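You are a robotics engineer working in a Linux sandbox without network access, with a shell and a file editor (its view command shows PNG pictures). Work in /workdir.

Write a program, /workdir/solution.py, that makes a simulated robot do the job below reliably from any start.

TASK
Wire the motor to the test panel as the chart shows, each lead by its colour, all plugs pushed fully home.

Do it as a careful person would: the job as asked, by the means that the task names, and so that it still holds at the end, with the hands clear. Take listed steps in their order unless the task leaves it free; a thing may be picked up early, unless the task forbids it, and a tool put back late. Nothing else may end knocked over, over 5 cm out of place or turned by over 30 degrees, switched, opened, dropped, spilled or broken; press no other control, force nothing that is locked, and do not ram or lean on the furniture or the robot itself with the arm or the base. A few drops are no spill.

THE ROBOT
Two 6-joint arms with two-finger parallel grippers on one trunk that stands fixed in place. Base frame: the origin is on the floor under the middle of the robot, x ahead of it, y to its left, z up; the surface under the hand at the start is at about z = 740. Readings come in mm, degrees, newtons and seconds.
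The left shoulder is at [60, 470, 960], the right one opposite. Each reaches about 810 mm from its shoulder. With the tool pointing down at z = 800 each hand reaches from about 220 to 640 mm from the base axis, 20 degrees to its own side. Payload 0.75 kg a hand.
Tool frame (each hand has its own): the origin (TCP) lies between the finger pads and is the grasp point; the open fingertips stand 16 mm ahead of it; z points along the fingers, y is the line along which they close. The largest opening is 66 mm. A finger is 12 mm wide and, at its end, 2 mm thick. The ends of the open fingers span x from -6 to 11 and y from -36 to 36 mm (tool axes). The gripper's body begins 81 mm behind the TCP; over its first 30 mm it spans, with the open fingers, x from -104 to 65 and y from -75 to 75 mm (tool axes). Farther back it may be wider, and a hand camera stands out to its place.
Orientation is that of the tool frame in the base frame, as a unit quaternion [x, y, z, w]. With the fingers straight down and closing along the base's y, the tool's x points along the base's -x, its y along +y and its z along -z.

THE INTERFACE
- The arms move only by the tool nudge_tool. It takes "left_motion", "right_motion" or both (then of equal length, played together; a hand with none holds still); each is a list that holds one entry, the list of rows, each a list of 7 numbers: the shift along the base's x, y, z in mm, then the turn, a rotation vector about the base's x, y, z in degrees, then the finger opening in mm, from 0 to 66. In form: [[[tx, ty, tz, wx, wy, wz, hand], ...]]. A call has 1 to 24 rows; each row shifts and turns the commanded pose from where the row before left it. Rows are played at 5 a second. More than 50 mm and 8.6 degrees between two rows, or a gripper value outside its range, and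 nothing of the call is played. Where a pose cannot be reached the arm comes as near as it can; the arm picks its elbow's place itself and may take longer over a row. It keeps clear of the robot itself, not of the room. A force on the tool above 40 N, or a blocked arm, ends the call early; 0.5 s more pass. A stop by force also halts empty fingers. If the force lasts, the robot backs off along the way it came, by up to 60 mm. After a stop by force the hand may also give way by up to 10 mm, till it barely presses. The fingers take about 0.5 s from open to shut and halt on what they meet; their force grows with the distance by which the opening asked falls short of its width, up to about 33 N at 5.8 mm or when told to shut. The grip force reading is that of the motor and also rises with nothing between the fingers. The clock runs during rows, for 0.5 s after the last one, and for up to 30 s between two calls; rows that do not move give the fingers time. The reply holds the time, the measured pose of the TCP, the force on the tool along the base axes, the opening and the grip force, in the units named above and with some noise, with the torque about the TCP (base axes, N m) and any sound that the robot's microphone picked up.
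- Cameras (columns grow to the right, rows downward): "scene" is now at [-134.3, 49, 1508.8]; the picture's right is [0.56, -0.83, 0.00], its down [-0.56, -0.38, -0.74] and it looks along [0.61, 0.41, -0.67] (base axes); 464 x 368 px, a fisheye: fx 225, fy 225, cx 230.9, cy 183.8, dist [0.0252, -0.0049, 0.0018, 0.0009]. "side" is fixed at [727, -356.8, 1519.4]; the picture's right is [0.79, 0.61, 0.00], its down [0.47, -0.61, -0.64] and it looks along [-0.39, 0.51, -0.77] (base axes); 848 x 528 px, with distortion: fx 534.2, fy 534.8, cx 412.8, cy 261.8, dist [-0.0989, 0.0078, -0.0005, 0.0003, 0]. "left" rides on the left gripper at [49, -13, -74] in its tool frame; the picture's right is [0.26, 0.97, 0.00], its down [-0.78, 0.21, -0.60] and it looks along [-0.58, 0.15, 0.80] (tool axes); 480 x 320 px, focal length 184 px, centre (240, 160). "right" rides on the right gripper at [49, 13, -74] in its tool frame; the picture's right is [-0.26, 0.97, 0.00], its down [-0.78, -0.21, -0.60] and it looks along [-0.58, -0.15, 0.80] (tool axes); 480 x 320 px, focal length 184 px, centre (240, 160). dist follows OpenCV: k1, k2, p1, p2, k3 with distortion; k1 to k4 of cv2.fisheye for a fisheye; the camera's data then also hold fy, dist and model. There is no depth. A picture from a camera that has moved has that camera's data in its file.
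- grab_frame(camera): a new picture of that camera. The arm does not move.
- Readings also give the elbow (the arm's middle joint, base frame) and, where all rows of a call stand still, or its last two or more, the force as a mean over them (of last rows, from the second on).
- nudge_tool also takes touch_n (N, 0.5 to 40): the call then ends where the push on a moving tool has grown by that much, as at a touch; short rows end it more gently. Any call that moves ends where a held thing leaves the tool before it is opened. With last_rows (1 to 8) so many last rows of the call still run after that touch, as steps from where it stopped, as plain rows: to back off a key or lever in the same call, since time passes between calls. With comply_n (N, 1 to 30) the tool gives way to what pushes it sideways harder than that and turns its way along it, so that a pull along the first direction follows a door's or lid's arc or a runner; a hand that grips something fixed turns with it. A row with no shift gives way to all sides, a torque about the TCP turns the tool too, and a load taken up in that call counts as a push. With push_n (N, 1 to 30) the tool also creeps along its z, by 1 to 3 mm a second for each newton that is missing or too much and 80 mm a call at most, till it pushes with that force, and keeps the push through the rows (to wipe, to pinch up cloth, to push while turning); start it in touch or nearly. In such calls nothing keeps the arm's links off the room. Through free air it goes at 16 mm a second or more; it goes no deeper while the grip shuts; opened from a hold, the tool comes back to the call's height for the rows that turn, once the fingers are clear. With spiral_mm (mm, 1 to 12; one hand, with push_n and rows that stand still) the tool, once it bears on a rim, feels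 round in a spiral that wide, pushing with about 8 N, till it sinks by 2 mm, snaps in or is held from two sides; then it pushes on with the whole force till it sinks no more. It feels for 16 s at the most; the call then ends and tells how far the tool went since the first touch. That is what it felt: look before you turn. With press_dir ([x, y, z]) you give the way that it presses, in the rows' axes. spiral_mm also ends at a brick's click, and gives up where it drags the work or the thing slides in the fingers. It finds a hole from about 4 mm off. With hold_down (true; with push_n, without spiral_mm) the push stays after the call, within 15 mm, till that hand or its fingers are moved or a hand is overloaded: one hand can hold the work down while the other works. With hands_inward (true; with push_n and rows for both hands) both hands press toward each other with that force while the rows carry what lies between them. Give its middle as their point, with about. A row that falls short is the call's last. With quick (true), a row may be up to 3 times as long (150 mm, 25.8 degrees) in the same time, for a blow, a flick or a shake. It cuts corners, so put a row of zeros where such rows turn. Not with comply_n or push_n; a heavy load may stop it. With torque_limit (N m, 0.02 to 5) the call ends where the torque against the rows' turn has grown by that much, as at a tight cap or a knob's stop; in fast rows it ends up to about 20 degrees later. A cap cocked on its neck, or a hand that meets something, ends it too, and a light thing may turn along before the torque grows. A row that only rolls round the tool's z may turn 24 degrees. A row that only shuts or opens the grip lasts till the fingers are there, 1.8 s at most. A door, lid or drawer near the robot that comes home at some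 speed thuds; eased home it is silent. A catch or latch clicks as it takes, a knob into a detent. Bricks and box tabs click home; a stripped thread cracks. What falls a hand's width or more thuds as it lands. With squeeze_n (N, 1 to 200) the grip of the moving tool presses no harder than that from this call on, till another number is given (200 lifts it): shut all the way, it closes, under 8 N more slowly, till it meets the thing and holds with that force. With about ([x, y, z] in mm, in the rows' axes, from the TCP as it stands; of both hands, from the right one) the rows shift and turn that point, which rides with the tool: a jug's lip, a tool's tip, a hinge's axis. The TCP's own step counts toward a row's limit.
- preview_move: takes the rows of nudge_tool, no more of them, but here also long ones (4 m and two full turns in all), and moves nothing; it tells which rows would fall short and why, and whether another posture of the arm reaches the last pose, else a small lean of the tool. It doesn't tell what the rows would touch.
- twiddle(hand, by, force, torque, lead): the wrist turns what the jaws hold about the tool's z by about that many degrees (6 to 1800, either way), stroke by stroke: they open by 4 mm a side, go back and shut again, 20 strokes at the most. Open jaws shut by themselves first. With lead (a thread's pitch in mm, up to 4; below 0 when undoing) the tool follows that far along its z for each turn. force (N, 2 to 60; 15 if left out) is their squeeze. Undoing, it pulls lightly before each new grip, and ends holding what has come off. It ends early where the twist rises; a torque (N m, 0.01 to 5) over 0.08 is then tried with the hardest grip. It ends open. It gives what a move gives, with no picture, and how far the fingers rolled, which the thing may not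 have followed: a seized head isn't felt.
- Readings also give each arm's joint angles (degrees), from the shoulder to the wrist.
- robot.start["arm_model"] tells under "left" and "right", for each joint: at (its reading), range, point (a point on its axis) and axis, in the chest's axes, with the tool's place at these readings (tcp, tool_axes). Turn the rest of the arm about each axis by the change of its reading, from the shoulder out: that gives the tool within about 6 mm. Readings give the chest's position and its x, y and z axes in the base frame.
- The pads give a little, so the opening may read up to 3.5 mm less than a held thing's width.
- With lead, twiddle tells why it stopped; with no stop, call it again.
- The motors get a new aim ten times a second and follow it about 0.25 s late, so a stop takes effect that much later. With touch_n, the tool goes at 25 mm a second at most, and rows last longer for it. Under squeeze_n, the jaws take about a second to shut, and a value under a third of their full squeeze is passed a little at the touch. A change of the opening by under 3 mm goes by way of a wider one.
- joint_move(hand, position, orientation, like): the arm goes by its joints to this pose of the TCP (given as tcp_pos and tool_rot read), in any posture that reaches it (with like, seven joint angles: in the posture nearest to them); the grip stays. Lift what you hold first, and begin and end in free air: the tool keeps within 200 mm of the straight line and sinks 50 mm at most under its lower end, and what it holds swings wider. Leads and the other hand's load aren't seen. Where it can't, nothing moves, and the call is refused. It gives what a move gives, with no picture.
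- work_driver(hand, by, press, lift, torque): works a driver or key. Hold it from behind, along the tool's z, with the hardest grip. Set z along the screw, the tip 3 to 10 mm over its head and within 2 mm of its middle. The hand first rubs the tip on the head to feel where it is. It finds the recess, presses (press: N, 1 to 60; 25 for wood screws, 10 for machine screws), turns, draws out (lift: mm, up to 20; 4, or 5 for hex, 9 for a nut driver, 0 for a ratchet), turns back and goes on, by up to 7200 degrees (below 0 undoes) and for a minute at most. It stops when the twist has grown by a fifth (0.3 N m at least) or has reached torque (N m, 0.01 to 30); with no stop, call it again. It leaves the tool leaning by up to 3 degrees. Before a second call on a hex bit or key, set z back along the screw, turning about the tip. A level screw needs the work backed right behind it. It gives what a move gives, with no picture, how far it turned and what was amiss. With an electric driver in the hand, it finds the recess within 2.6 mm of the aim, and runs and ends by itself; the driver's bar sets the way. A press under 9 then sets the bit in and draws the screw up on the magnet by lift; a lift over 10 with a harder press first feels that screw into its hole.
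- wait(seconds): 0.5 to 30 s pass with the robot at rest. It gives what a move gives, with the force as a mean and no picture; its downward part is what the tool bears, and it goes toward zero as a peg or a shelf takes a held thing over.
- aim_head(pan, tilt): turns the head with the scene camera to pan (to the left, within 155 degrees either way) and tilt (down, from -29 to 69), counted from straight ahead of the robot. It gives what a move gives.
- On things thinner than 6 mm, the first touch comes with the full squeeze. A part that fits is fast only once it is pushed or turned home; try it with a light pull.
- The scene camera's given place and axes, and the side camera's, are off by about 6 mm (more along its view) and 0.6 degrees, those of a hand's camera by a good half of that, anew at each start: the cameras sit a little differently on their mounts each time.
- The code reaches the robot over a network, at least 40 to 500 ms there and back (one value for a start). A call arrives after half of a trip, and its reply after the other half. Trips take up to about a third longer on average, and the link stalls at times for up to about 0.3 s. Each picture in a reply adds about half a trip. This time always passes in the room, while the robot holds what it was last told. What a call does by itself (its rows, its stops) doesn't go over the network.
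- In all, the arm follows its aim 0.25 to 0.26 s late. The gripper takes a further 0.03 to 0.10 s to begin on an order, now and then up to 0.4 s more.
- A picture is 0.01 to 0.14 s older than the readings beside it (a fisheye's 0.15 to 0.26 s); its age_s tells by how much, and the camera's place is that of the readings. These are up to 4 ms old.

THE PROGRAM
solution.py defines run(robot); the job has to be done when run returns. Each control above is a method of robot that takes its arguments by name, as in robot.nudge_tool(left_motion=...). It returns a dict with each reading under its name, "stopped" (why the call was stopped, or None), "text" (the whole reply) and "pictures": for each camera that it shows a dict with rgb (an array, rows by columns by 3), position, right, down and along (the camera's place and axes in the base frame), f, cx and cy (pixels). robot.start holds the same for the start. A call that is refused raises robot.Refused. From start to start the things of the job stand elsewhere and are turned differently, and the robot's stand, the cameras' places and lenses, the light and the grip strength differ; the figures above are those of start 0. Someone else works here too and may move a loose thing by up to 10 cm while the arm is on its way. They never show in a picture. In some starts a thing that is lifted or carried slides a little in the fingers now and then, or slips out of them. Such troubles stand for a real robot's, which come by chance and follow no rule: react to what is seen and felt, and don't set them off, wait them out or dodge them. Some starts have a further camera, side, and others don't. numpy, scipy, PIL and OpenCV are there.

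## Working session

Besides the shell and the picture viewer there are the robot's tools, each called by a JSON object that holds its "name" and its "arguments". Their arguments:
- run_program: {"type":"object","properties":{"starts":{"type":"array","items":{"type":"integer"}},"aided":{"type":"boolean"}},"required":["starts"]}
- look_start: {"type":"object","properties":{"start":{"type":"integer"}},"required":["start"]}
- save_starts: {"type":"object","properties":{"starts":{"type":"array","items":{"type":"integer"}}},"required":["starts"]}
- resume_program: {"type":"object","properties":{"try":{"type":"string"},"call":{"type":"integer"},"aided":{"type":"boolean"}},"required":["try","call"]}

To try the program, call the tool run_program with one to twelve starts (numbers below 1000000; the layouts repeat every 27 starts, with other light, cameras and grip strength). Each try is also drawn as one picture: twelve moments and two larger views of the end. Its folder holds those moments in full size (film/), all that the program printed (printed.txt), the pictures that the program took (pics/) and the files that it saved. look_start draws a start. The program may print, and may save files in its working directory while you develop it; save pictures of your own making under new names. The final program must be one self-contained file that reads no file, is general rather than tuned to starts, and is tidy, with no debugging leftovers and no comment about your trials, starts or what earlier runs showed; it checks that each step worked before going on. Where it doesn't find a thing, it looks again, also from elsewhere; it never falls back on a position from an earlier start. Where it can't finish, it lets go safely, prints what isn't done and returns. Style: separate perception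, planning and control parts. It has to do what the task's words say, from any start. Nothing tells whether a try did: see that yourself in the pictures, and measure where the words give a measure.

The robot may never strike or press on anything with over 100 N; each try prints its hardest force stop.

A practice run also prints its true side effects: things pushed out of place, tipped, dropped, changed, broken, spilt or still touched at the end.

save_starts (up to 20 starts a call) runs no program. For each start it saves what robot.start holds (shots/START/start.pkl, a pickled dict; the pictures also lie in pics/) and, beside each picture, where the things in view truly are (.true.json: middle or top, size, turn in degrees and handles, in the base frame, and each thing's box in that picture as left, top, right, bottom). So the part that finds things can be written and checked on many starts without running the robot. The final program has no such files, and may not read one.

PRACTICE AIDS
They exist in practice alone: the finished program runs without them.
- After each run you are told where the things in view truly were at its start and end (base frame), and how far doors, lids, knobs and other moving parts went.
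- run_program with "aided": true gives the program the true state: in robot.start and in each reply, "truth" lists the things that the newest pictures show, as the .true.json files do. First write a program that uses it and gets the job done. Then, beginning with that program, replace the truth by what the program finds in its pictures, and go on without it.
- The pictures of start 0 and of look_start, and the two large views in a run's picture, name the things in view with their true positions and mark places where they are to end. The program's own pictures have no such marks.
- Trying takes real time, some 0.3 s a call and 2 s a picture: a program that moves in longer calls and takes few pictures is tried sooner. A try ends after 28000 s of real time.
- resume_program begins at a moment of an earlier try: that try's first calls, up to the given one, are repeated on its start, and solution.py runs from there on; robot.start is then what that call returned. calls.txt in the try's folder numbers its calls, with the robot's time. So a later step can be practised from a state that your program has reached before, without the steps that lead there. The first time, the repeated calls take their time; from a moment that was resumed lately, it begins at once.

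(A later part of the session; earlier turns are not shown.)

```bash
cd /workdir; for d in runs/013_start*; do echo == $d; grep -E 'PICK|TRIAL' $d/notes.txt | sed 's/  */ /g; s/\[ /[/g; s/\.\([] ]\)/\1/g; s/ err.*//; s/true \[[0-9-]* [0-9-]* / /; s/^[^]]*] TRIAL//; s/ ]/]/g' | cut -c1-260; done
```

```text
== runs/013_start1
[27 43s] PICK blue LAMP OUT left (50, 0, 0) 24.0 True [329.2 142.4 746]
 (-1, 0) [-1.1 -0.2 4.7] | [-0.7 0.4 -1.9] [-1 -0 3] [-0.7 -0.2 -4.6] [3 -2 3] [-0.9 -0.2 -10.7] [1 -1 5] []  803] tilt 2
 (-2, 0) [-1.9 -2 2.5] | [-2.6 -1.6 -0.7] [-2 -1 4] [-1.2 -1.7 -0.7] [1 -1 6] []  812] tilt 11
 (0, 0) [0.1 -0 4.3] | [0.8 -0.4 -1.9] [0 -0 4] [0.2 0.3 -4.1] [5 -0 2] [0.2 0.3 -9.9] [3 0 5] []  803] tilt 1
 (-3, 0) [-2.2 -0.3 2.9] | [-1.2 -0.1 -0.5] [-3 0 4] [-0.6 -0.1 -1.4] [-1 -1 8] []  811] tilt 11
 (-1, 2) [-0.2 1.9 11.7] | [0.6 1.7 -1.3] [-2 -0 5] [0.2 0.3 -4.2] [3 -1 3] [0.5 -0 -10.2] [1 -0 5] []  803] tilt 1
 (1, 0) [1.6 -0 5.8] | [1.7 0.5 -1.1] [-2 -0 4] [2.1 0.4 -1.5] [3 -2 9] []  812] tilt 8
 (-4, 0) [-4.1 0.4 5.7] | [-2.6 0.2 -0.4] [2 -0 3] [-1.7 -0.1 -1.2] [5 -1 6] []  812] tilt 1
 (-1, -2) [0.2 -2.7 5.1] | [-0.5 -2.6 -0.5] [-5 0 4] [1.2 -2.3 -1.1] [-4 1 8] []  812] tilt 1
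 (2, 0) [2.1 -0.1 6.2] | [1 0.2 -2.4] [-5 1 3] [0.8 0.2 -5.7] [3 0 4] [0.8 0.3 -11.6] [-3 1 4] []  802] tilt 2
 (-5, 0) [-5.1 0.3 4.7] | [-4.9 0.3 -0.5] [-4 1 6] [-3.7 0.1 -0.8] [-0 1 8] []  812] tilt 4
 (0, 3) [-0.3 2.9 2.8] | [-1.4 2.7 -0.6] [-13 1 4] [0.7 2.7 -1.1] [3 -1 9] []  812] tilt 2
 (3, 0) [3.7 0.5 5.6] | [4 0 -0.7] [-0 0 4] [5.3 0.3 -1.1] [4 0 11] []  812] tilt 1
 (0, -3) [-0.5 -2.9 4.4] | [-1.3 -3.1 -0.8] [-3 0 4] [-0.1 -3.2 -1] [1 0 8] []  812] tilt 2
 (-1, 0) [-1.6 -0.2 4.8] | [-2.7 -0.2 -0.5] [-8 1 4] [-0.3 0.1 -2.9] [6 1 5] [-0.1 0.2 -9.3] [5 1 5] [-1 -0 -13.2] [10 -0 9] [-1.6 -0.2 -14.5] [2 -1 12] [-1.6 -0.2 -16.1] [15 -1 15] [-2.2 -0.4 -17.4] [13 -1 17] ['snap']  796] tilt 4
== runs/013_start2
[27 43s] PICK red SUPPLY LIVE left (50, 0, -12) 24.0 True [375 287.6 746]
 (-1, 0) [-0.6 0.4 4.3] | [-1.6 1.2 -1.2] [-5 0 7] [-0.5 0.8 -2.3] [-0 -0 6] []  811] tilt 1
 (-2, 0) [-1.9 0.6 6.1] | [-2.5 0.8 -0.9] [-4 1 6] [-1.9 0.8 -1.6] [-0 1 6] []  812] tilt 1
 (0, 0) [0.2 0.3 5.8] | [0.6 0.1 -2.1] [-5 -0 6] [1.1 0.3 -2.3] [-3 -0 9] []  811] tilt 1
 (-3, 0) [-3.7 0.2 5.8] | [-4.2 1 -0.8] [-5 1 6] [-3.6 1 -1.1] [-6 1 10] []  812] tilt 1
 (-1, 2) [-1.1 2 5.5] | [-1.3 1.9 -1] [-6 1 7] [-0.6 1.1 -1.7] [-1 -1 6] []  812] tilt 1
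 (1, 0) [1.7 -0.3 7] | [1.8 -0.3 -1.6] [-1 1 4] [1.8 -0.4 -2] [2 -0 6] []  812] tilt 2
 (-4, 0) [-3.8 -0 13.5] | [-4.2 0.3 -0.8] [-8 1 8] [-2.4 0.1 -1.3] [-1 -1 7] []  812] tilt 1
 (-1, -2) [-1.6 -1.3 5.8] | [-0 -2.4 -0.4] [1 -1 3] [-1 -0.1 -1.8] [3 0 5] []  812] tilt 3
 (2, 0) [1.3 -0.4 6.2] | [1 -1.3 -1.2] [-4 -1 7] [1.1 -0.7 -1.6] [-1 -0 7] []  812] tilt 0
 (-5, 0) [-6.9 1.3 4.3] | [-6.4 1.6 -0.3] [-3 1 6] [-5.6 1.9 -0.6] [0 -1 8] []  813] tilt 2
 (0, 3) [-0.5 3.4 3.5] | [0.7 2.4 -0.9] [-0 -1 4] [0.7 2.7 -1.3] [-1 -1 5] []  812] tilt 1
 (3, 0) [3 0.1 4.6] | [3.4 0.2 -1.8] [-4 -1 7] [3.3 1 -2.6] [-5 -0 5] [1.8 1.1 -11.4] [0 0 5] []  802] tilt 3
 (0, -3) [0.6 -3.3 5.9] | [-0.1 -3.1 -1.1] [-5 -0 7] [1.6 -2.2 -1] [0 -1 6] []  813] tilt 0
 (-1, 0) [-0.4 -0.9 6.6] | [-1.2 -0.7 -1.4] [-2 1 5] [-0.5 -0.7 -2] [1 1 7] []  812] tilt 1
 (-1, 0) [-0.9 0.4 6.9] | [-2.4 0.5 -1.5] [-3 -0 4] [-1.8 -0.5 -3.3] [1 0 4] [-1.8 -0.7 -7.9] [3 -1 5] [-2.1 -0.9 -12.8] [4 -1 9] [-2.6 -0.7 -14.2] [6 -1 9] [-2.6 -0.8 -14.6] [8 1 13] [-3.5 -1 -15.7] [10 -1 16] [-4.3 -1.1 -16.5] [12 -2 19] []  797] tilt 4
 (0, 0) [1.7 0.9 8.7] | [5.7 2.1 8.3] [-17 2 21] [6.8 2.4 8.1] [-14 1 25] []  797] tilt 9
== runs/013_start3
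[28 54s] PICK red AMMETER IN left (50, 0, 0) 24.0 True [458.3 323.8 746]
 (-1, 0) [-0.9 -0.2 6.4] | [-1.9 -0.7 -0.6] [-3 -1 5] [-1.1 -0 -2.6] [1 0 3] [-1 0 -8.3] [2 -2 6] []  804] tilt 0
 (-2, 0) [-2.7 0.3 4.3] | [-2.7 -1.2 -0.3] [-6 -1 7] [-1.3 -0.7 -1.1] [1 0 7] []  811] tilt 9
 (0, 0) [-0.4 -0.3 4.3] | [0.7 -1 -0.4] [1 0 2] [-0.5 0.2 -3.7] [4 -0 4] [-0.3 0 -8.6] [4 1 4] []  804] tilt 0
 (-3, 0) [-2.8 0.1 5.5] | [-1.6 -0.4 -0.4] [-1 1 4] [-1.3 -0.1 -1.6] [1 -1 5] []  811] tilt 10
 (-1, 2) [-1.7 1.1 3.7] | [-1.2 0.4 -1.2] [-4 -1 4] [-0.5 0.4 -1.9] [-1 -0 5] []  811] tilt 0
 (1, 0) [0.9 0.9 4.6] | [-0.3 0.7 -1.9] [-1 -1 2] [0.4 0.1 -4.9] [-6 -2 3] [0.2 0.1 -10.9] [-2 -0 3] []  802] tilt 1
 (-4, 0) [-3.5 0.4 6.1] | [-2.3 0.3 1.2] [1 -0 3] [-2.3 0.5 -0.9] [0 -1 5] []  812] tilt 9
 (-1, -2) [-0.8 -1.7 5.8] | [0.5 -1.9 0.4] [3 -0 3] [1.1 -1.6 -1.5] [4 1 10] []  812] tilt 0
 (2, 0) [1.3 -0.5 9.6] | [2.8 -0.5 1.3] [2 0 3] [1 -0.4 -4.6] [-2 -1 3] [1.2 -0.8 -8.2] [1 0 6] []  807] tilt 3
 (-5, 0) [-4.6 0.7 5.8] | [-3.1 0.9 -1.4] [3 -1 2] [-2.9 0.9 -2.6] [5 1 7] [-2 0.9 -3] [0 1 12] []  812] tilt 2
 (0, 3) [-0.1 2.4 4.3] | [-0.8 2 -1.4] [-10 -1 4] [0 0.9 -2.5] [-5 -2 6] [-0.1 -0.3 -10.6] [4 -1 6] []  803] tilt 2
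 (3, 0) [3.4 0.2 5.1] | [2.7 -0.9 -1.1] [-2 -0 3] [4 -0.6 -1.5] [2 0 11] []  813] tilt 3
 (0, -3) [-0.7 -2.7 5.4] | [-0.2 -1.5 -1.6] [-0 0 2] [0 -1.5 -3.2] [5 0 6] [0.7 -0.6 -8] [3 1 5] []  807] tilt 2
 (-1, 0) [-1.6 -0.6 5.9] | [-1.8 -0.1 -1.6] [-5 -0 3] [-0.4 -0.3 -4] [4 0 4] [-0.3 -0.2 -7] [1 0 7] [-0.4 -0.1 -11.9] [11 0 15] [-0.5 -0.1 -12] [6 -0 18] [-0.3 -0.4 -12.4] [11 1 20] [-0.4 -0.3 -12.8] [15 1 24] [-1.1 0.1 -13.8] [8 -0 25] []  801] tilt 8
 (-1, 0) [-1.7 -0.5 5.4] | [-2.5 -0.2 -1.1] [-2 0 3] [-1.1 -0 -2.1] [-1 0 5] []  811] tilt 9
 (0, 0) [-0.6 0.6 4.6] | [-0.5 0.5 2.2] [5 -1 2] [-1.9 1.7 -1.5] [8 0 6] []  813] tilt 1
== runs/013_start4
[27 47s] PICK red AMMETER IN left (50, 0, 0) 24.0 True [405.8 281.9 746]
 (-1, 0) [-1.8 0.5 2.5] | [-1.8 0.3 -1.5] [-5 0 4] [-0.9 0.3 -2.4] [1 -1 5] []  811] tilt 1
 (-2, 0) [-2.8 0.3 5.2] | [-3.1 0.3 -0.9] [-4 -0 4] [-1.9 0.2 -1.3] [0 -0 5] []  812] tilt 1
 (0, 0) [-0.4 0.9 4.7] | [-1 0.1 -2.7] [-4 0 4] [-0.8 -0.1 -3.7] [-0 -1 3] [-0.5 -0.3 -10.1] [1 1 5] []  804] tilt 1
 (-3, 0) [-2.5 0.7 5.9] | [-3.7 0.8 -1.2] [-6 1 6] [-2.2 0.7 -1.3] [-0 -0 6] []  813] tilt 7
 (-1, 2) [-1.4 2.4 5.6] | [-0.7 3.3 -0.6] [-1 -1 3] [-0.4 3.2 -1.5] [-2 -1 7] []  813] tilt 1
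 (1, 0) [0.2 -0.3 4.3] | [-0.4 -0.1 -1.6] [-2 -1 4] [0.7 0.4 -2.9] [2 1 4] [1.1 0.4 -8] [1 -0 5] []  806] tilt 1
 (-4, 0) [-4.1 0.7 5.5] | [-4 0.5 -0.6] [-2 0 4] [-4 0.5 -1] [1 -0 7] []  812] tilt 6
 (-1, -2) [-1.1 -1.4 5.2] | [-1.1 -1.3 -1.1] [-3 0 5] [-0.5 -0.7 -3.6] [-1 1 2] [-0.6 -0.5 -10] [1 1 5] []  803] tilt 1
 (2, 0) [1.9 -0 6.1] | [0.3 -0.1 -2] [-6 -0 5] [1.2 -0.2 -4.5] [-5 1 5] [1.6 -0.2 -9] [-1 -0 7] []  804] tilt 5
 (-5, 0) [-4.9 -0.2 4.8] | [-3.4 -0.9 -0.8] [1 -0 2] [-3.1 -0.7 -1.8] [2 -1 6] []  812] tilt 3
 (0, 3) [-0.5 2.6 4] | [0.6 2.9 -0.3] [1 -0 2] [0.3 3 -1.7] [-2 0 5] []  813] tilt 4
 (3, 0) [3.2 -0.6 6.4] | [4.4 -0.2 -0.6] [-3 1 4] [5.2 -0.2 -1] [-0 0 8] []  813] tilt 3
 (0, -3) [-0.2 -2.6 6.3] | [-0.6 -2.7 -0.5] [-6 1 4] [1.2 -2.7 -0.9] [1 1 9] []  812] tilt 1
 (-1, 0) [-0.7 -0.2 4.5] | [0.6 -0.3 -0.4] [-0 -0 3] [-0.3 0.2 -3.3] [3 1 4] [0.1 0.3 -9.6] [3 -0 5] [-0.7 0.2 -13.7] [2 0 8] [-1.4 0.1 -16.8] [1 -0 10] [-1.6 0.1 -18.1] [9 -1 12] ['snap']  796] tilt 3
== runs/013_start5
[27 45s] PICK red SUPPLY LIVE left (50, -22, -24) 18.0 True [422.6 360.3 746]
 (-1, 0) [-1.5 0.6 5.1] | [-0.2 0.5 -1.3] [-0 -0 4] [0.1 0.2 -2.4] [3 -1 4] []  811] tilt 1
 (-2, 0) [-2.7 -0.1 5.3] | [-3.3 -0.8 -0.7] [-5 0 5] [-1.5 -0.7 -1.5] [2 0 5] []  812] tilt 2
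 (0, 0) [0.6 0.5 12.8] | [1.1 -0.3 -1.5] [-4 -0 4] [1.3 0.3 -1.9] [0 -0 3] []  811] tilt 2
 (-3, 0) [-3.4 0.8 5] | [-3 1 -0.7] [0 1 2] [-2.4 1.4 -1.2] [1 0 5] []  813] tilt 1
 (-1, 2) [-0.7 1.4 13.8] | [-1.4 0.7 -1.4] [-2 1 4] [-1.7 -0.2 -4] [-0 -1 3] [-1.4 -0.5 -9.9] [1 -0 6] []  804] tilt 4
 (1, 0) [1 0.2 5.5] | [0.9 -0.9 -1.7] [-0 -0 4] [-0.2 -0.3 -4.2] [-2 0 3] [2.1 -0.4 -6] [-3 0 10] []  807] tilt 12
 (-4, 0) [-4 0.5 5.2] | [-3.4 0.5 -0.8] [-2 -0 5] [-3 0.3 -1.2] [-1 -1 8] []  812] tilt 4
 (-1, -2) [-1.7 -1.8 4.3] | [-0.8 -1.5 -1.4] [-1 -0 3] [-1.4 -1.1 -3.5] [-0 2 2] [-1.2 -1.1 -8.3] [1 -0 8] []  805] tilt 6
 (2, 0) [2.5 -0 6.2] | [4.1 -1.1 -0.9] [1 -1 3] [3.8 -1.6 -1.7] [3 -0 5] []  812] tilt 14
 (-5, 0) [-4.3 0.3 5.5] | [-5.1 0.5 -1.2] [-4 0 4] [-3.7 0.4 -1.5] [-2 -1 8] []  813] tilt 3
 (0, 3) [-0.2 3.1 6.3] | [-0.5 3.1 -1.2] [-2 0 3] [1.4 2.9 -1.7] [1 -0 9] []  812] tilt 1
 (3, 0) [2.6 0.5 6] | [2.4 0 -1.2] [-4 0 6] [3.6 0.2 -1.3] [2 0 8] []  812] tilt 2
 (0, -3) [0.2 -2.4 5.3] | [0.4 -2.7 -0.9] [-3 1 4] [1.6 -2.6 -1] [2 -1 8] []  812] tilt 1
 (-1, 0) [-0.7 -0.4 11.5] | [0.5 -0.8 -0.8] [0 -0 3] [-1 -0.3 -4.1] [-1 -0 2] [-0.8 -0.2 -9.1] [2 -1 5] [-1.4 -0.3 -13.5] [5 -1 9] [-1.8 -0.1 -14.8] [1 0 12] [-1.7 -0.2 -15.3] [3 -1 16] [-2.7 -0.1 -17.1] [6 1 16] [-3 -0 -17.5] [9 -1 20] []  797] tilt 5
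 (-1, 0) [0.7 1.5 7.6] | [4.5 1.4 5.4] [-6 -0 12] ['snap']  795] tilt 1
== runs/013_start6
[29 48s] PICK red AMMETER IN left (50, 0, 0) 24.0 True [412.9 378.9 746]
 (-1, 0) [-2.5 -0.5 4.5] | [-2.1 -0.2 -1.5] [-5 -1 6] [-1.9 -0.3 -3.9] [1 -1 4] [-1.7 -0 -10.6] [-0 -0 5] []  803] tilt 1
 (-2, 0) [-2.3 -0.6 5.5] | [-1.6 -0.4 -0.6] [-0 -1 4] [-1.8 -0.2 -1.1] [-1 -0 5] []  812] tilt 11
 (0, 0) [-1.4 0.1 4.5] | [-1 1 -0.3] [1 0 2] [-0.9 0.2 -2] [2 1 4] []  811] tilt 1
 (-3, 0) [-2.3 -0.3 11.6] | [-1.8 -1 -0.9] [-4 0 3] [-0.8 -0.2 -2.1] [-2 -0 5] []  811] tilt 3
 (-1, 2) [-1.1 1.7 4.8] | [-1.6 1.5 -0.6] [-4 -1 3] [-0.8 1.6 -1.1] [-2 -1 6] []  812] tilt 1
 (1, 0) [0.4 -0.3 5.8] | [2.3 0.4 0.6] [1 1 2] [1.4 0.3 -1.7] [-1 0 5] []  812] tilt 1
 (-4, 0) [-3.1 0.7 4.9] | [-2.8 1 -0.6] [-6 0 6] [-2.1 1.3 -0.9] [-1 -2 6] []  812] tilt 0
 (-1, -2) [-1.8 -2.3 7.4] | [0.7 -1.4 0.2] [1 1 3] [-0.8 -1.4 -1.6] [3 1 4] []  812] tilt 1
 (2, 0) [1.6 0.5 5.3] | [-0.1 -0.3 -3.9] [-8 0 5] [0.8 -0.5 -5.2] [-3 -2 3] [0.8 -0.4 -11] [-0 -1 5] []  802] tilt 2
 (-5, 0) [-5.2 -0.6 5] | [-6.4 -0.8 -0.4] [-7 0 6] [-4.3 -0.6 -0.6] [-3 1 9] []  813] tilt 6
 (0, 3) [0.4 2.6 4.8] | [0 2.1 -0.8] [-7 -1 8] [0.5 1.2 -1.9] [1 -1 6] []  812] tilt 3
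 (3, 0) [3.7 0.4 4.9] | [3.9 0.9 -0.7] [-4 -1 5] [5 0.9 -0.8] [-4 -1 7] []  813] tilt 1
 (0, -3) [0.1 -2.8 4.5] | [-0.8 -2.9 -0.6] [-5 -1 6] [0.6 -1.6 -1.7] [-1 0 4] []  812] tilt 0
 (-1, 0) [-1.2 -0.4 14.1] | [0.5 0.4 -1.4] [-1 -1 3] [1 0.4 -1.9] [-2 -1 6] []  811] tilt 2
 (-1, 0) [-1.1 -0.9 4.7] | [-1.4 -0.8 -1.5] [-4 -0 4] [-0.7 0 -3.2] [1 -1 2] [-0.2 -0.2 -7] [0 1 6] [-1.1 0.1 -11.9] [3 -0 8] [-2.2 0.4 -13] [5 -0 13] [-3.1 0.9 -14.2] [5 0 18] [-3.7 1 -14.8] [5 2 19] [-3.2 0.9 -15] [7 3 22] []  800] tilt 7
 (0, 0) [0.1 1.2 7.3] | [-2.2 6 -10.4] [1 3 4] [-6 5.7 -17.1] [1 2 3] [-7.2 4.8 -23.6] [-2 2 5] [-7.1 4.7 -24.6] [1 3 11] [-6.9 5.1 -25.5] [1 3 14] [-6.7 5.1 -26.2] [0 3 21] [-6.8 5.3 -26.3] [-0 3 22] [-6.9 5.1 -26.5] [6 6 25] []  801] tilt 1
```

```bash
cd /workdir && ls && wc -l src/* && cat build.sh && cat src/10_geometry* src/20_view* src/21_edges*
```

```text
__pycache__
bak
build.sh
dev
ev.sh
mont.py
nt.sh
pics
runs
sh.py
shots
solution.py
src
start0
tmp
v.sh
  210 src/10_geometry.py
   56 src/20_view.py
   70 src/21_edges.py
   88 src/22_hand.py
  152 src/24_units.py
  265 src/26_plugs.py
   91 src/28_bench.py
  253 src/30_planning.py
  143 src/40_arm.py
  386 src/50_task.py
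 1714 total
#!/bin/bash
# build.sh [sim-time limit] [extra dev file]: dev build with logging wrapper
cat src/*.py $2 dev/wrap.py > solution.py; echo "LIMIT = ${1:-1200}" >> solution.py; python3 -m py_compile solution.py && wc -l solution.py
"""Wires a motor to its test panel with five coloured leads.

Each plug is taken at a slant, so that the hand's camera sees its pin, stood upright over its
socket, lined up by sight and pushed until it snaps home.  Lengths are in mm, angles in degrees.
"""
import itertools
import re
from dataclasses import dataclass

import cv2
import numpy as np
from scipy.spatial.transform import Rotation

# ======================================================================================
# The job and its things
# ======================================================================================

CHART = {
    "red": ("SUPPLY LIVE", "AMMETER IN"),
    "yellow": ("AMMETER OUT", "LAMP IN"),
    "blue": ("LAMP OUT", "FIELD IN"),
    "green": ("FIELD OUT", "ROTOR IN"),
    "black": ("ROTOR OUT", "SUPPLY NEUTRAL"),
}
TABLE_Z = 740.0
DECK_HEIGHT = 43.0            # the faces that carry the sockets, over the table
DECK_Z = TABLE_Z + DECK_HEIGHT
DECK_FRONT = -25.0            # their front edge, from the row of sockets
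RING_RADIUS, RING_HEIGHT = 6.6, 1.0
PIN_LENGTH, PIN_RADIUS = 18.0, 2.0
BODY_END, BODY_RADIUS = 48.0, 6.0     # places on a plug are counted back from the pin's tip
BODY_MIDDLE, PLUG_LENGTH = 33.0, 56.0
PANEL_LABEL = (46, -45, 0), (103, 45, 0)


# ======================================================================================
# Geometry and kinematics
# ======================================================================================

UP = np.array([0.0, 0.0, 1.0])
SIDE = {"left": 1.0, "right": -1.0}
UPPER_ARM, FOREARM, HAND_LENGTH, ELBOW_OFFSET = 305.94, 300.0, 199.6, 11.31
JOINT_LOW = np.array([-175.0, -104.0, 2.0, -175.0, 6.0, -175.0])      # the wrist stays bent one way
JOINT_HIGH = np.array([175.0, 70.0, 178.0, 175.0, 126.0, 175.0])


def about_z(angle):
    c, s = np.cos(np.radians(angle)), np.sin(np.radians(angle))
    return np.array([[c, -s, 0], [s, c, 0], [0, 0, 1]])


def about_y(angle):
    c, s = np.cos(np.radians(angle)), np.sin(np.radians(angle))
    return np.array([[c, 0, s], [0, 1, 0], [-s, 0, c]])


def turn(vector):
    return Rotation.from_rotvec(vector, degrees=True).as_matrix()


def turn_between(start, end):
    """The rotation vector that takes one orientation to another."""
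    return Rotation.from_matrix(end @ start.T).as_rotvec(degrees=True)


def unit(vectors):
    return vectors / np.maximum(np.linalg.norm(vectors, axis=-1, keepdims=True), 1e-9)


def angle_between(a, b):
    return np.degrees(np.arccos(np.clip(np.sum(a * b, axis=-1), -1, 1)))


def swing(a, b):
    """The smallest rotation that takes direction a to direction b."""
    return turn(unit(np.cross(a, b)) * angle_between(a, b))


def heading_of(vector):
    return np.degrees(np.arctan2(vector[1], vector[0]))


def wrap(angle):
    return (angle + 180) % 360 - 180


def leaning(heading, lean):
    """The tool with its camera side towards heading, its fingers swung that way from straight down."""
    return about_z(heading) @ about_y(-lean) @ np.diag([1.0, -1.0, -1.0])


@dataclass
class Pose:
    at: np.ndarray
    axes: np.ndarray

    def to_world(self, points):
        return points @ self.axes.T + self.at

    def to_local(self, points):
        return (points - self.at) @ self.axes

    def carry(self, local):
        return Pose(self.to_world(local.at), self.axes @ local.axes)

    def inverse(self):
        return Pose(-self.at @ self.axes, self.axes.T)

    def step_to(self, other):
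        """The shift and the rotation vector, in one array, that lead to another pose."""
        return np.concatenate([other.at - self.at, turn_between(self.axes, other.axes)])

    def shifted(self, by):
        return Pose(self.at + by, self.axes)

    def turned(self, rotation, pivot):
        return Pose(pivot + rotation @ (self.at - pivot), rotation @ self.axes)


class Kinematics:
    """One arm: waist, shoulder, elbow, and a wrist whose three axes meet."""

    def __init__(self, hand):
        self.sense = -SIDE[hand]
        self.shoulder = np.array([60.0, 470.0 * SIDE[hand], 960.0])

    def pose(self, joints):
        waist = about_z(self.sense * joints[0])
        forearm = waist @ about_y(joints[1] + joints[2])
        tool = forearm @ about_z(self.sense * joints[3]) @ about_y(joints[4]) @ about_z(self.sense * joints[5])
        elbow = self.shoulder + waist @ about_y(joints[1] + ELBOW_OFFSET)[:, 2] * UPPER_ARM
        return Pose(elbow + forearm[:, 2] * FOREARM + tool[:, 2] * HAND_LENGTH, tool)

    def _reach(self, target, end):
        """Waist, shoulder and elbow that bring a point fixed to the forearm as near as can be to the target."""
        x, y, z = target - self.shoulder
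        out, lower = np.sqrt(max(x * x + y * y - end[1] ** 2, 1.0)), np.hypot(end[0], end[2])
        span = np.clip(np.hypot(out, z), abs(UPPER_ARM - lower) + 1, UPPER_ARM + lower - 0.5)
        rise = np.arccos((UPPER_ARM ** 2 + span ** 2 - lower ** 2) / (2 * UPPER_ARM * span))
        fall = np.arccos((lower ** 2 + span ** 2 - UPPER_ARM ** 2) / (2 * lower * span))
        waist = np.degrees(np.arctan2(y, x) - np.arctan2(end[1], out))
        shoulder = np.degrees(np.arctan2(out, z) - rise) - ELBOW_OFFSET
        elbow = np.degrees(rise + fall - np.arctan2(end[0], end[2])) + ELBOW_OFFSET
        return [self.sense * waist, shoulder, elbow]

    def joints(self, pose):
        arm = self._reach(pose.at - pose.axes[:, 2] * HAND_LENGTH, UP * FOREARM)
        rest = (about_z(self.sense * arm[0]) @ about_y(arm[1] + arm[2])).T @ pose.axes
        wrist = np.degrees([self.sense * np.arctan2(rest[1, 2], rest[0, 2]), np.arccos(np.clip(rest[2, 2], -1, 1)),
                            self.sense * np.arctan2(rest[2, 1], -rest[2, 0])])
        return np.concatenate([arm, wrist])

    def joints_with_wrist(self, position, wrist):
        hand = about_z(self.sense * wrist[0]) @ about_y(wrist[1])[:, 2]
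        return np.concatenate([self._reach(position, UP * FOREARM + hand * HAND_LENGTH), wrist])

    def forearm(self, pose):
        """Points along the middle of the forearm."""
        joints = self.joints(pose)
        way = about_z(self.sense * joints[0]) @ about_y(joints[1] + joints[2])[:, 2]
        return pose.at - pose.axes[:, 2] * HAND_LENGTH - np.outer([0, 100, 200], way)

    def leeway(self, pose):
        """Degrees left to the nearest joint limit, a straight elbow counting as one; below 0 out of reach."""
        joints = self.joints(pose)
        return min((joints - JOINT_LOW).min(), (JOINT_HIGH - joints).min(), (joints[2] - 22) / 2)

    def path(self, start, goal, step=45.0):
        """Poses about a row apart: the TCP goes straight while the wrist's joints turn evenly."""
        first, last = self.joints(start)[3:], self.joints(goal)[3:]

        def poses(count):
            return [self.pose(self.joints_with_wrist(start.at + (goal.at - start.at) * part, first + (last - first) * part))
                    for part in np.arange(1, count) / count] + [goal]
        rough = poses(6)
        sharpest = max(np.linalg.norm(turn_between(a.axes, b.axes)) for a, b in zip([start] + rough, rough))
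        return poses(int(max(np.linalg.norm(goal.at - start.at) / step, np.abs(last - first).max() / 14, sharpest * 0.75)) + 1)


KINEMATICS = {hand: Kinematics(hand) for hand in SIDE}


@dataclass
class Unit:
    """The panel or the motor.  Its frame lies amid its sockets, x to the rear, y along the row."""
    name: str
    length: float
    depth: float
    sockets: dict             # name: y
    parts: list               # boxes that stand on or behind the deck: (lowest, highest corner)
    pose: Pose = None

    def socket(self, name):
        return self.pose.to_world(np.array([0.0, self.sockets[name], RING_HEIGHT]))

    @property
    def deck(self):
        return (DECK_FRONT, -self.length / 2, -DECK_HEIGHT), (DECK_FRONT + self.depth, self.length / 2, 0)


def make_panel():
    sockets = {"AMMETER OUT": 205, "AMMETER IN": 155, "SUPPLY LIVE": 25, "SUPPLY NEUTRAL": -25, "LAMP IN": -150, "LAMP OUT": -200}
    meter, lamp = ((37, 143, 0), (97, 216, 12)), ((50, -197, 0), (94, -153, 66))
    return Unit("panel", 489.5, 129.3, sockets, [meter, lamp])


def make_motor():
    sockets = {"ROTOR OUT": 69, "ROTOR IN": 25, "FIELD OUT": -25, "FIELD IN": -69}
    board, drum = ((-30, -96, -43), (118, 96, -31)), ((34, -90, -32), (112, 58, 46))
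    return Unit("motor", 190, 50, sockets, [board, drum])


# ======================================================================================
# Perception: pictures
# ======================================================================================

def soft_step(values, middle, width):
    return np.clip(0.5 + (values - middle) / width, 0, 1)


def sample(image, pixels):
    """Bilinear values of an image at an array of (column, row); not a number outside it."""
    flat = np.ascontiguousarray(pixels, np.float32).reshape(-1, 2)
    padded = np.zeros((-(-len(flat) // 1024) * 1024, 2), np.float32)
    padded[:len(flat)] = flat
    values = cv2.remap(image, padded.reshape(-1, 1024, 2), None, cv2.INTER_LINEAR,
                       borderMode=cv2.BORDER_CONSTANT, borderValue=(np.nan,) * 4)
    return values.reshape(-1, *image.shape[2:])[:len(flat)].reshape(pixels.shape[:-1] + image.shape[2:])


def fill_hull(mask, pixels):
    cv2.fillConvexPoly(mask, cv2.convexHull(np.clip(pixels * 4, -2e4, 2e4).astype(np.int32)), 1, shift=2)


class View:
    """A picture and the pose of its camera, whose axes are right, down and along."""

    def __init__(self, picture):
        self.rgb = np.asarray(picture["rgb"], np.float32)
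        self.grey = self.rgb.mean(axis=2)
        self.camera = Pose(np.array(picture["position"], float),
                           np.array([picture["right"], picture["down"], picture["along"]], float).T)
        self.focal = float(picture["f"])
        self.centre = np.array([picture["cx"], picture["cy"]], float) - 0.5
        self.fisheye = picture["dist"] if picture.get("model") == "fisheye" else None

    def project(self, points, camera=None):
        local = (camera or self.camera).to_local(points)
        plane = local[..., :2] / np.maximum(local[..., 2:], 1e-3)
        if self.fisheye is not None:
            radius = np.maximum(np.linalg.norm(plane, axis=-1, keepdims=True), 1e-9)
            angle = np.arctan(radius)
            plane = plane / radius * angle * np.polyval([*self.fisheye[::-1], 1], angle ** 2)
        return plane * self.focal + self.centre

    def rays(self, pixels):
        plane = (np.asarray(pixels, float) - self.centre) / self.focal
        return unit(np.concatenate([plane, np.ones_like(plane[..., :1])], axis=-1)) @ self.camera.axes.T

    def on_level(self, pixels, height):
        rays = self.rays(pixels)
        return self.camera.at + rays * (height - self.camera.at[2]) / np.minimum(rays[..., 2:], -1e-3)


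def grid(xs, ys, zs):
    return np.array(list(itertools.product(xs, ys, zs)), float)


@dataclass
class Edges:
    """Points on the outlines of a model, with the way each outline runs and the side that is the brighter."""
    points: np.ndarray
    along: np.ndarray
    bright: np.ndarray

    def __add__(self, other):
        return Edges(*(np.concatenate(pair) for pair in zip(vars(self).values(), vars(other).values())))

    def __getitem__(self, chosen):
        return Edges(self.points[chosen], self.along[chosen], self.bright[chosen])

    def placed(self, pose):
        return Edges(pose.to_world(self.points), self.along @ pose.axes.T, self.bright @ pose.axes.T)


def straight_edge(start, end, bright, spacing):
    start, end = np.array(start, float), np.array(end, float)
    count = max(2, round(np.linalg.norm(end - start) / spacing))
    points = start + (end - start) * ((np.arange(count) + 0.5) / count)[:, None]
    return Edges(points, np.tile(unit(end - start), (count, 1)), np.tile(np.array(bright, float), (count, 1)))


def round_edge(centre, radius, count):
    out = np.array([about_z(angle)[:, 0] for angle in np.arange(count) * 360 / count])
    return Edges(centre + out * radius, np.cross(UP, out), out)


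def find_edges(image, pixels, normals, reach):
    """Where along each normal, within reach, the image brightens most steeply: (offset, steepness)."""
    steps = np.arange(-reach - 1.5, reach + 1.51, 0.5)
    profile = sample(image, pixels[:, None] + normals[:, None] * steps[:, None])
    rise = np.nan_to_num(profile[:, 4:] - profile[:, :-4])
    peaks = (rise[:, 1:-1] >= rise[:, :-2]) & (rise[:, 1:-1] > rise[:, 2:])
    best = (peaks * rise[:, 1:-1] * (1 - 0.4 * (steps[3:-3] / reach) ** 2)).argmax(axis=1)
    rows = np.arange(len(best))
    before, top, after = (rise[rows, best + k] for k in range(3))
    offsets = steps[3:-3][best] + np.clip(0.25 * (after - before) / (2 * top - before - after + 1e-6), -0.25, 0.25)
    return offsets, top * peaks[rows, best] / (np.nan_to_num(profile[rows, best + 5]) + 20)


def align_camera(view, image, edges, prior, spread, reaches, start=None):
    """Moves a camera until the model's edges fall on those of the image.

    spread is the covariance of the prior's shift and turn.  Gives the camera, how well each edge point
    agrees, from 0 to 1, and the covariance that is left.
    """
    camera, stiffness = start or prior, np.linalg.inv(spread)
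    for reach in reaches:
        pixels = view.project(edges.points, camera)
        normals = unit(view.project(edges.points + 0.1 * edges.along, camera) - pixels)[:, ::-1] * [1, -1]
        towards = view.project(edges.points + 0.1 * edges.bright, camera) - pixels
        normals *= np.sign(np.sum(normals * towards, axis=1, keepdims=True))
        offsets, steepness = find_edges(image, pixels, normals, reach)
        local = camera.to_local(edges.points)
        depth = np.maximum(local[:, 2:], 1.0)
        slope = np.hstack([normals, -np.sum(normals * local[:, :2], axis=1, keepdims=True) / depth])
        slope = slope * view.focal / depth @ camera.axes.T
        jacobian = np.hstack([-slope, np.radians(np.cross(slope, edges.points - camera.at))])
        strayed = prior.step_to(camera)
        change, clear = np.zeros(6), soft_step(steepness, 0.08, 0.08)
        for tolerance in (reach, reach / 2, reach / 3):
            agreement = clear / (1 + ((offsets - jacobian @ change) / tolerance) ** 2) ** 2
            weighted = jacobian.T * agreement / (0.4 * reach) ** 2
            change = np.linalg.solve(weighted @ jacobian + stiffness, weighted @ offsets - stiffness @ strayed)
        camera = Pose(camera.at + change[:3], turn(change[3:]) @ camera.axes)
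    return camera, agreement, np.linalg.inv(weighted @ jacobian + stiffness)
```

```bash
cd /workdir && cat src/22_hand* src/24_units*
```

```text
# ======================================================================================
# Perception: the hand's own fingers
# ======================================================================================

# A finger in tool axes, y counted outward from its pad.
FINGER_BACK = (8.4, 2.05, 16.0), (16.65, 20.0, -25.0)
FINGER_EDGE = (-1.3, 0.0, 16.0), (-25.3, 6.7, -50.0)
FINGER_BLADE = [(8.4, 0, 16), (8.4, 2, 16), (-1.3, 0, 16), (19.7, 26.6, -40), (19.7, 5, -40), (-26, 6.7, -52)]
FINGER_ROOT = [(x, y, z) for x, z in ((16, -32), (23, -39), (27.5, -46), (27, -52), (20, -70), (-26, -52), (-24, -70))
               for y in (5.5, 27)]
PINCH = np.array([3.4, 0.0, 12.0])        # the middle of the patch by which the pads hold a plug
MOUNT_SPREAD = np.diag(np.square([3.5, 3.5, 3.5, 0.3, 0.3, 0.3]))


def on_finger(points, side, width):
    return (np.array(points, float) + [0, width / 2, 0]) * [1, side, 1]


def nominal_mount(hand):
    """The hand's camera in tool axes."""
    along = unit(np.array([-0.5763, 0.1524 * SIDE[hand], 0.8029]))
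    right = unit(np.cross(along, UP))
    return Pose(np.array([48.5, -12.9 * SIDE[hand], -74.05]), np.array([right, np.cross(along, right), along]).T)


def fit_mount(hand, views):
    """Where the camera truly sits on the hand, from the outline of the fingers in views of one opening."""
    image, width = np.mean([view.grey for view in views], axis=0), np.mean([view.width for view in views])
    outlines = [straight_edge(*on_finger(line, side, width), bright, 3.0)[1:last]
                for side in (1, -1)
                for line, bright, last in ((FINGER_BACK, (1, side, 1), 11), (FINGER_EDGE, (0, -side, 0), 22))]
    edges, nominal = sum(outlines[1:], outlines[0]), nominal_mount(hand)
    fits = [align_camera(views[0], image, edges, nominal, MOUNT_SPREAD, (12, 8, 4, 2, 1.5, 1.5), nominal.shifted(by))
            for by in grid([-4, 0, 4], [-3, 0, 3], [-3, 3])]
    return max(fits, key=lambda fit: fit[1].sum())[0]


class HandErrors:
    """How far a hand and its camera truly are from where the robot reads them."""

    # The offsets of the six joints, the shift of the shoulder, and the turn of the camera about the fingertips.
    SPREAD = np.array([1.0, 0.4, 0.6, 2.5, 1.5, 3.0, 1.2, 1.5, 2.0, 0.25, 0.25, 0.25])

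    def __init__(self, hand):
        self.kinematics, self.values, self.fitted_mount = KINEMATICS[hand], np.zeros(12), nominal_mount(hand)

    def true_pose(self, reading, change=0.0):
        values = self.values + change
        return self.kinematics.pose(self.kinematics.joints(reading) + values[:6]).shifted(values[6:9])

    def reading_of(self, pose):
        return self.kinematics.pose(self.kinematics.joints(pose.shifted(-self.values[6:9])) - self.values[:6])

    def mount(self, change=0.0):
        return self.fitted_mount.turned(turn((self.values + change)[9:]), np.zeros(3))


class HandView(View):
    """A view from a hand; once it is placed, tool and camera are where they are believed to truly be."""

    def __init__(self, picture, hand, width):
        super().__init__(picture)
        self.hand, self.width, self.maps = hand, width, {}
        self.mount = nominal_mount(hand)
        self.tool = self.reading = self.camera.carry(self.mount.inverse())
        self.fingers = None

    def place(self, errors):
        self.tool, self.mount = errors.true_pose(self.reading), errors.mount()
        self.camera, fingers = self.tool.carry(self.mount), np.zeros(self.grey.shape, np.uint8)
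        for part, side in itertools.product((FINGER_BLADE, FINGER_ROOT), (1, -1)):
            fill_hull(fingers, self.project(on_finger(part, side, self.width), self.mount))
        self.fingers = cv2.dilate(fingers, np.ones((3, 3), np.uint8)) > 0

    def masked(self, image):
        image = image.astype(np.float32)
        image[self.fingers] = np.nan
        return image

    def cover(self, points):
        """The pixels that a convex body covers, even where it reaches behind the camera."""
        between = np.concatenate([np.linspace(a, b, 25) for a, b in itertools.combinations(points, 2)])
        between, mask = between[self.camera.to_local(between)[:, 2] > 10], np.zeros(self.grey.shape, np.uint8)
        if len(between):
            fill_hull(mask, self.project(between))
        return mask > 0


# ======================================================================================
# Perception: the panel and the motor
# ======================================================================================

def search_unit(view, thing):
    """Finds a unit in a wide view by its pale deck, dark front and coloured part: (score, pose)."""
    red, green, blue = np.log(view.rgb + 8).transpose(2, 0, 1)
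    level = np.log(view.grey + 8)
    if thing.name == "panel":
        tint, mark = soft_step((red + green) / 2 - blue, 0.7, 0.5), grid([58, 82], [-30, 0, 30], [0])
    else:
        tint, mark = soft_step(red - green, 0.5, 0.4), grid([52, 70], [-15, 0, 15], [40])
    half = thing.length / 2
    front, rear, high, low = (grid([DECK_FRONT + x], np.linspace(8 - half, half - 8, 12), [z])
                              for x, z in ((9, 0), (thing.depth - 12, 0), (0, -10), (0, -24)))
    inner, outer = (grid([-12, 12], [step - half, half - step], [0]) for step in (7, -7))

    def score(places, yaw):
        def read(points, image=level):
            return np.nan_to_num(sample(image, view.project(places[:, None] + points @ about_z(yaw).T)))

        def contrast(pale, dark, least):
            return soft_step(read(pale) - read(dark), least, 2 * least).mean(axis=1)
        return (contrast(front, high, 0.7) + contrast(rear, high, 0.7) + contrast(front, low, 0.7)
                + contrast(inner, outer, 0.2) + 2 * read(mark, tint).mean(axis=1)) / 6

    def best(places, yaws):
        scores = np.array([score(places, yaw) for yaw in yaws])
        i, j = np.unravel_index(scores.argmax(), scores.shape)
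        return scores[i, j], places[j], yaws[i]

    places = grid(np.arange(300, 800, 8), np.arange(-600, 600, 8), [DECK_Z])
    near_tint = cv2.dilate(tint, np.ones((15, 15), np.uint8))
    places = places[sample(near_tint, view.project(places + mark.mean(axis=0))) > 0.5]
    if not len(places):
        return 0.0, None
    _, place, yaw = best(places, np.arange(-42, 43, 3 if thing.name == "panel" else 6))
    found, place, yaw = best(place + grid(np.arange(-8, 9, 2), np.arange(-10, 11, 2), [0]), yaw + np.arange(-5, 5.1, 0.5))
    return found, Pose(place, about_z(yaw))


def unit_edges(thing, eye, free):
    """The outlines of a unit that can show from an eye point: the deck's, and the rings of the free sockets."""
    (front, right, floor), (rear, left, _) = thing.deck
    edges = (straight_edge((front, left, 0), (front, right, 0), (1, 0, 0), 5)
             + straight_edge((rear, left, 0), (rear, right, 0), (-1, 0, 0), 12)
             + straight_edge((front, left, 0), (rear, left, 0), (0, -1, 0), 6)
             + straight_edge((front, right, 0), (rear, right, 0), (0, 1, 0), 6))
    if thing.name == "panel" and thing.pose.to_local(eye)[0] < front - 25:
        edges += straight_edge((front, left, floor), (front, right, floor), (-1, 0, 0), 12)
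    rings = [round_edge(np.array([0.0, y, RING_HEIGHT]), RING_RADIUS, 20) for name, y in thing.sockets.items() if name in free]
    return sum(rings, edges).placed(thing.pose), len(edges.points)


def ring_candidates(view, thing):
    """Places on the deck's level, near the row of sockets, that look like a dark ring on a pale face."""
    xs, ys = np.arange(-45.0, 46), np.arange(-thing.length / 2 - 25, thing.length / 2 + 26)
    places = thing.pose.to_world(grid(xs, ys, [RING_HEIGHT])).reshape(len(xs), len(ys), 3)
    flat = sample(view.masked(np.log(view.rgb[..., 0] + 20)), view.project(places))
    radius = np.hypot(*np.mgrid[-11:12, -11:12])
    dark, pale = (radius > 3.5) & (radius < 5.8), (radius > 7.5) & (radius < 10.5)
    seen = cv2.filter2D(np.isfinite(flat).astype(np.float32), -1, dark / dark.sum()) > 0.99
    flat = np.nan_to_num(flat, nan=5.0)
    inside, outside = (cv2.filter2D(flat, -1, part / part.sum()) for part in (dark, pale))
    uneven = cv2.filter2D(flat ** 2, -1, dark / dark.sum()) - inside ** 2
    score = seen * (outside - inside) / (np.sqrt(np.maximum(uneven, 0)) + 0.15)
    rows, columns = np.nonzero((score >= cv2.dilate(score, np.ones((13, 13)))) & (score > 0.7))
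    return places[rows, columns][np.argsort(-score[rows, columns])[:6]]


@dataclass
class UnitFit:
    camera: Pose              # where the camera truly is, if the unit stands where it is thought to
    spread: np.ndarray
    rings: dict               # socket: how much of its ring shows, from 0 to 1
    support: float            # the number of edge points that agree
    in_view: int              # and of those that might

    @property
    def good(self):
        return self.support > max(36, 0.4 * self.in_view) and max(self.rings.values(), default=1) > 0.4


def fit_unit(view, thing, free, spread):
    """Lines the model of a unit up with a hand's view of it; None where too little of it is in view."""
    edges, straight = unit_edges(thing, view.camera.at, free)
    image, names = view.masked(view.rgb[..., 0]), [name for name in thing.sockets if name in free]
    in_view = np.isfinite(sample(image, view.project(edges.points))).sum()
    if in_view < 36:
        return None
    starts = [np.zeros(3)]
    for place, name in itertools.product(ring_candidates(view, thing), names):
        by = thing.socket(name) - place
        if by @ np.linalg.solve(spread[:3, :3], by) < 36 and min(np.linalg.norm(by - old) for old in starts) > 2:
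            starts.append(by)

    def merit(fit):
        strayed = view.camera.step_to(fit[0])
        return fit[1].sum() + fit[1][straight:].sum() - strayed @ np.linalg.solve(spread, strayed) / 2

    schedules = (12, 8, 5, 3, 2, 1.5, 1.5), (5, 5, 5, 3, 3, 2, 1.5, 1.5), (2.5, 2, 2, 1.5, 1.5)
    camera, agreement, left = max((align_camera(view, image, edges, view.camera, spread, reaches, view.camera.shifted(by))
                                   for by in starts for reaches in schedules), key=merit)
    shown = np.isfinite(sample(image, view.project(edges.points, camera)))
    rings = {name: agrees.mean() for name, agrees, seen
             in zip(names, agreement[straight:].reshape(-1, 20), shown[straight:].reshape(-1, 20)) if seen.mean() > 0.7}
    return UnitFit(camera, left, rings, agreement.sum(), shown.sum())


class Calibration:
    """A Kalman filter over where the units stand and over the errors of both hands."""

    SLOTS = {"panel": slice(0, 3), "motor": slice(3, 6), "left": slice(6, 18), "right": slice(18, 30)}
    PLAY = np.array([0.15, 0.15, 0.18, 0.4, 0.3, 0.4])        # of each joint, anew in each view

    def __init__(self):
        self.errors = {hand: HandErrors(hand) for hand in SIDE}
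        self.covariance = np.diag(np.concatenate([np.ones(6), HandErrors.SPREAD, HandErrors.SPREAD]) ** 2)

    def doubt(self, thing, shift, twist):
        slot = self.SLOTS[thing.name]
        self.covariance[slot, slot] += np.diag(np.square([shift, shift, twist]))

    def observe(self, view, thing, free):
        """Fits a unit in a view; a good fit improves the filter and places the view exactly."""
        errors = self.errors[view.hand]
        view.place(errors)
        by_error = np.array([view.camera.step_to(errors.true_pose(view.reading, nudge).carry(errors.mount(nudge))) * 10
                             for nudge in np.eye(12) / 10]).T
        effect = np.zeros((6, len(self.covariance)))
        effect[:, self.SLOTS[view.hand]] = by_error
        effect[:, self.SLOTS[thing.name]] = -np.array(
            [*np.eye(6)[:2], [*np.radians(np.cross(UP, view.camera.at - thing.pose.at)), *UP]]).T
        noise = by_error[:, :6] * self.PLAY ** 2 @ by_error[:, :6].T + np.diag(np.square([0.5, 0.5, 0.5, 0.1, 0.1, 0.1]))
        for wider in (1, 12):
            spread = effect @ self.covariance @ effect.T + wider * noise
            fit = fit_unit(view, thing, free, spread)
            if not fit or fit.good:
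                break
        if fit and fit.good:
            gain = self.covariance @ effect.T @ np.linalg.inv(spread)
            change = gain @ view.camera.step_to(fit.camera)
            self.covariance -= gain @ (spread - fit.spread) @ gain.T
            errors.values += change[self.SLOTS[view.hand]]
            relative = thing.pose.inverse().carry(fit.camera)
            x, y, yaw = change[self.SLOTS[thing.name]]
            thing.pose = Pose(thing.pose.at + [x, y, 0], about_z(yaw) @ thing.pose.axes)
            view.camera, view.mount = thing.pose.carry(relative), errors.mount()
            view.tool = view.camera.carry(view.mount.inverse())
        return fit
```

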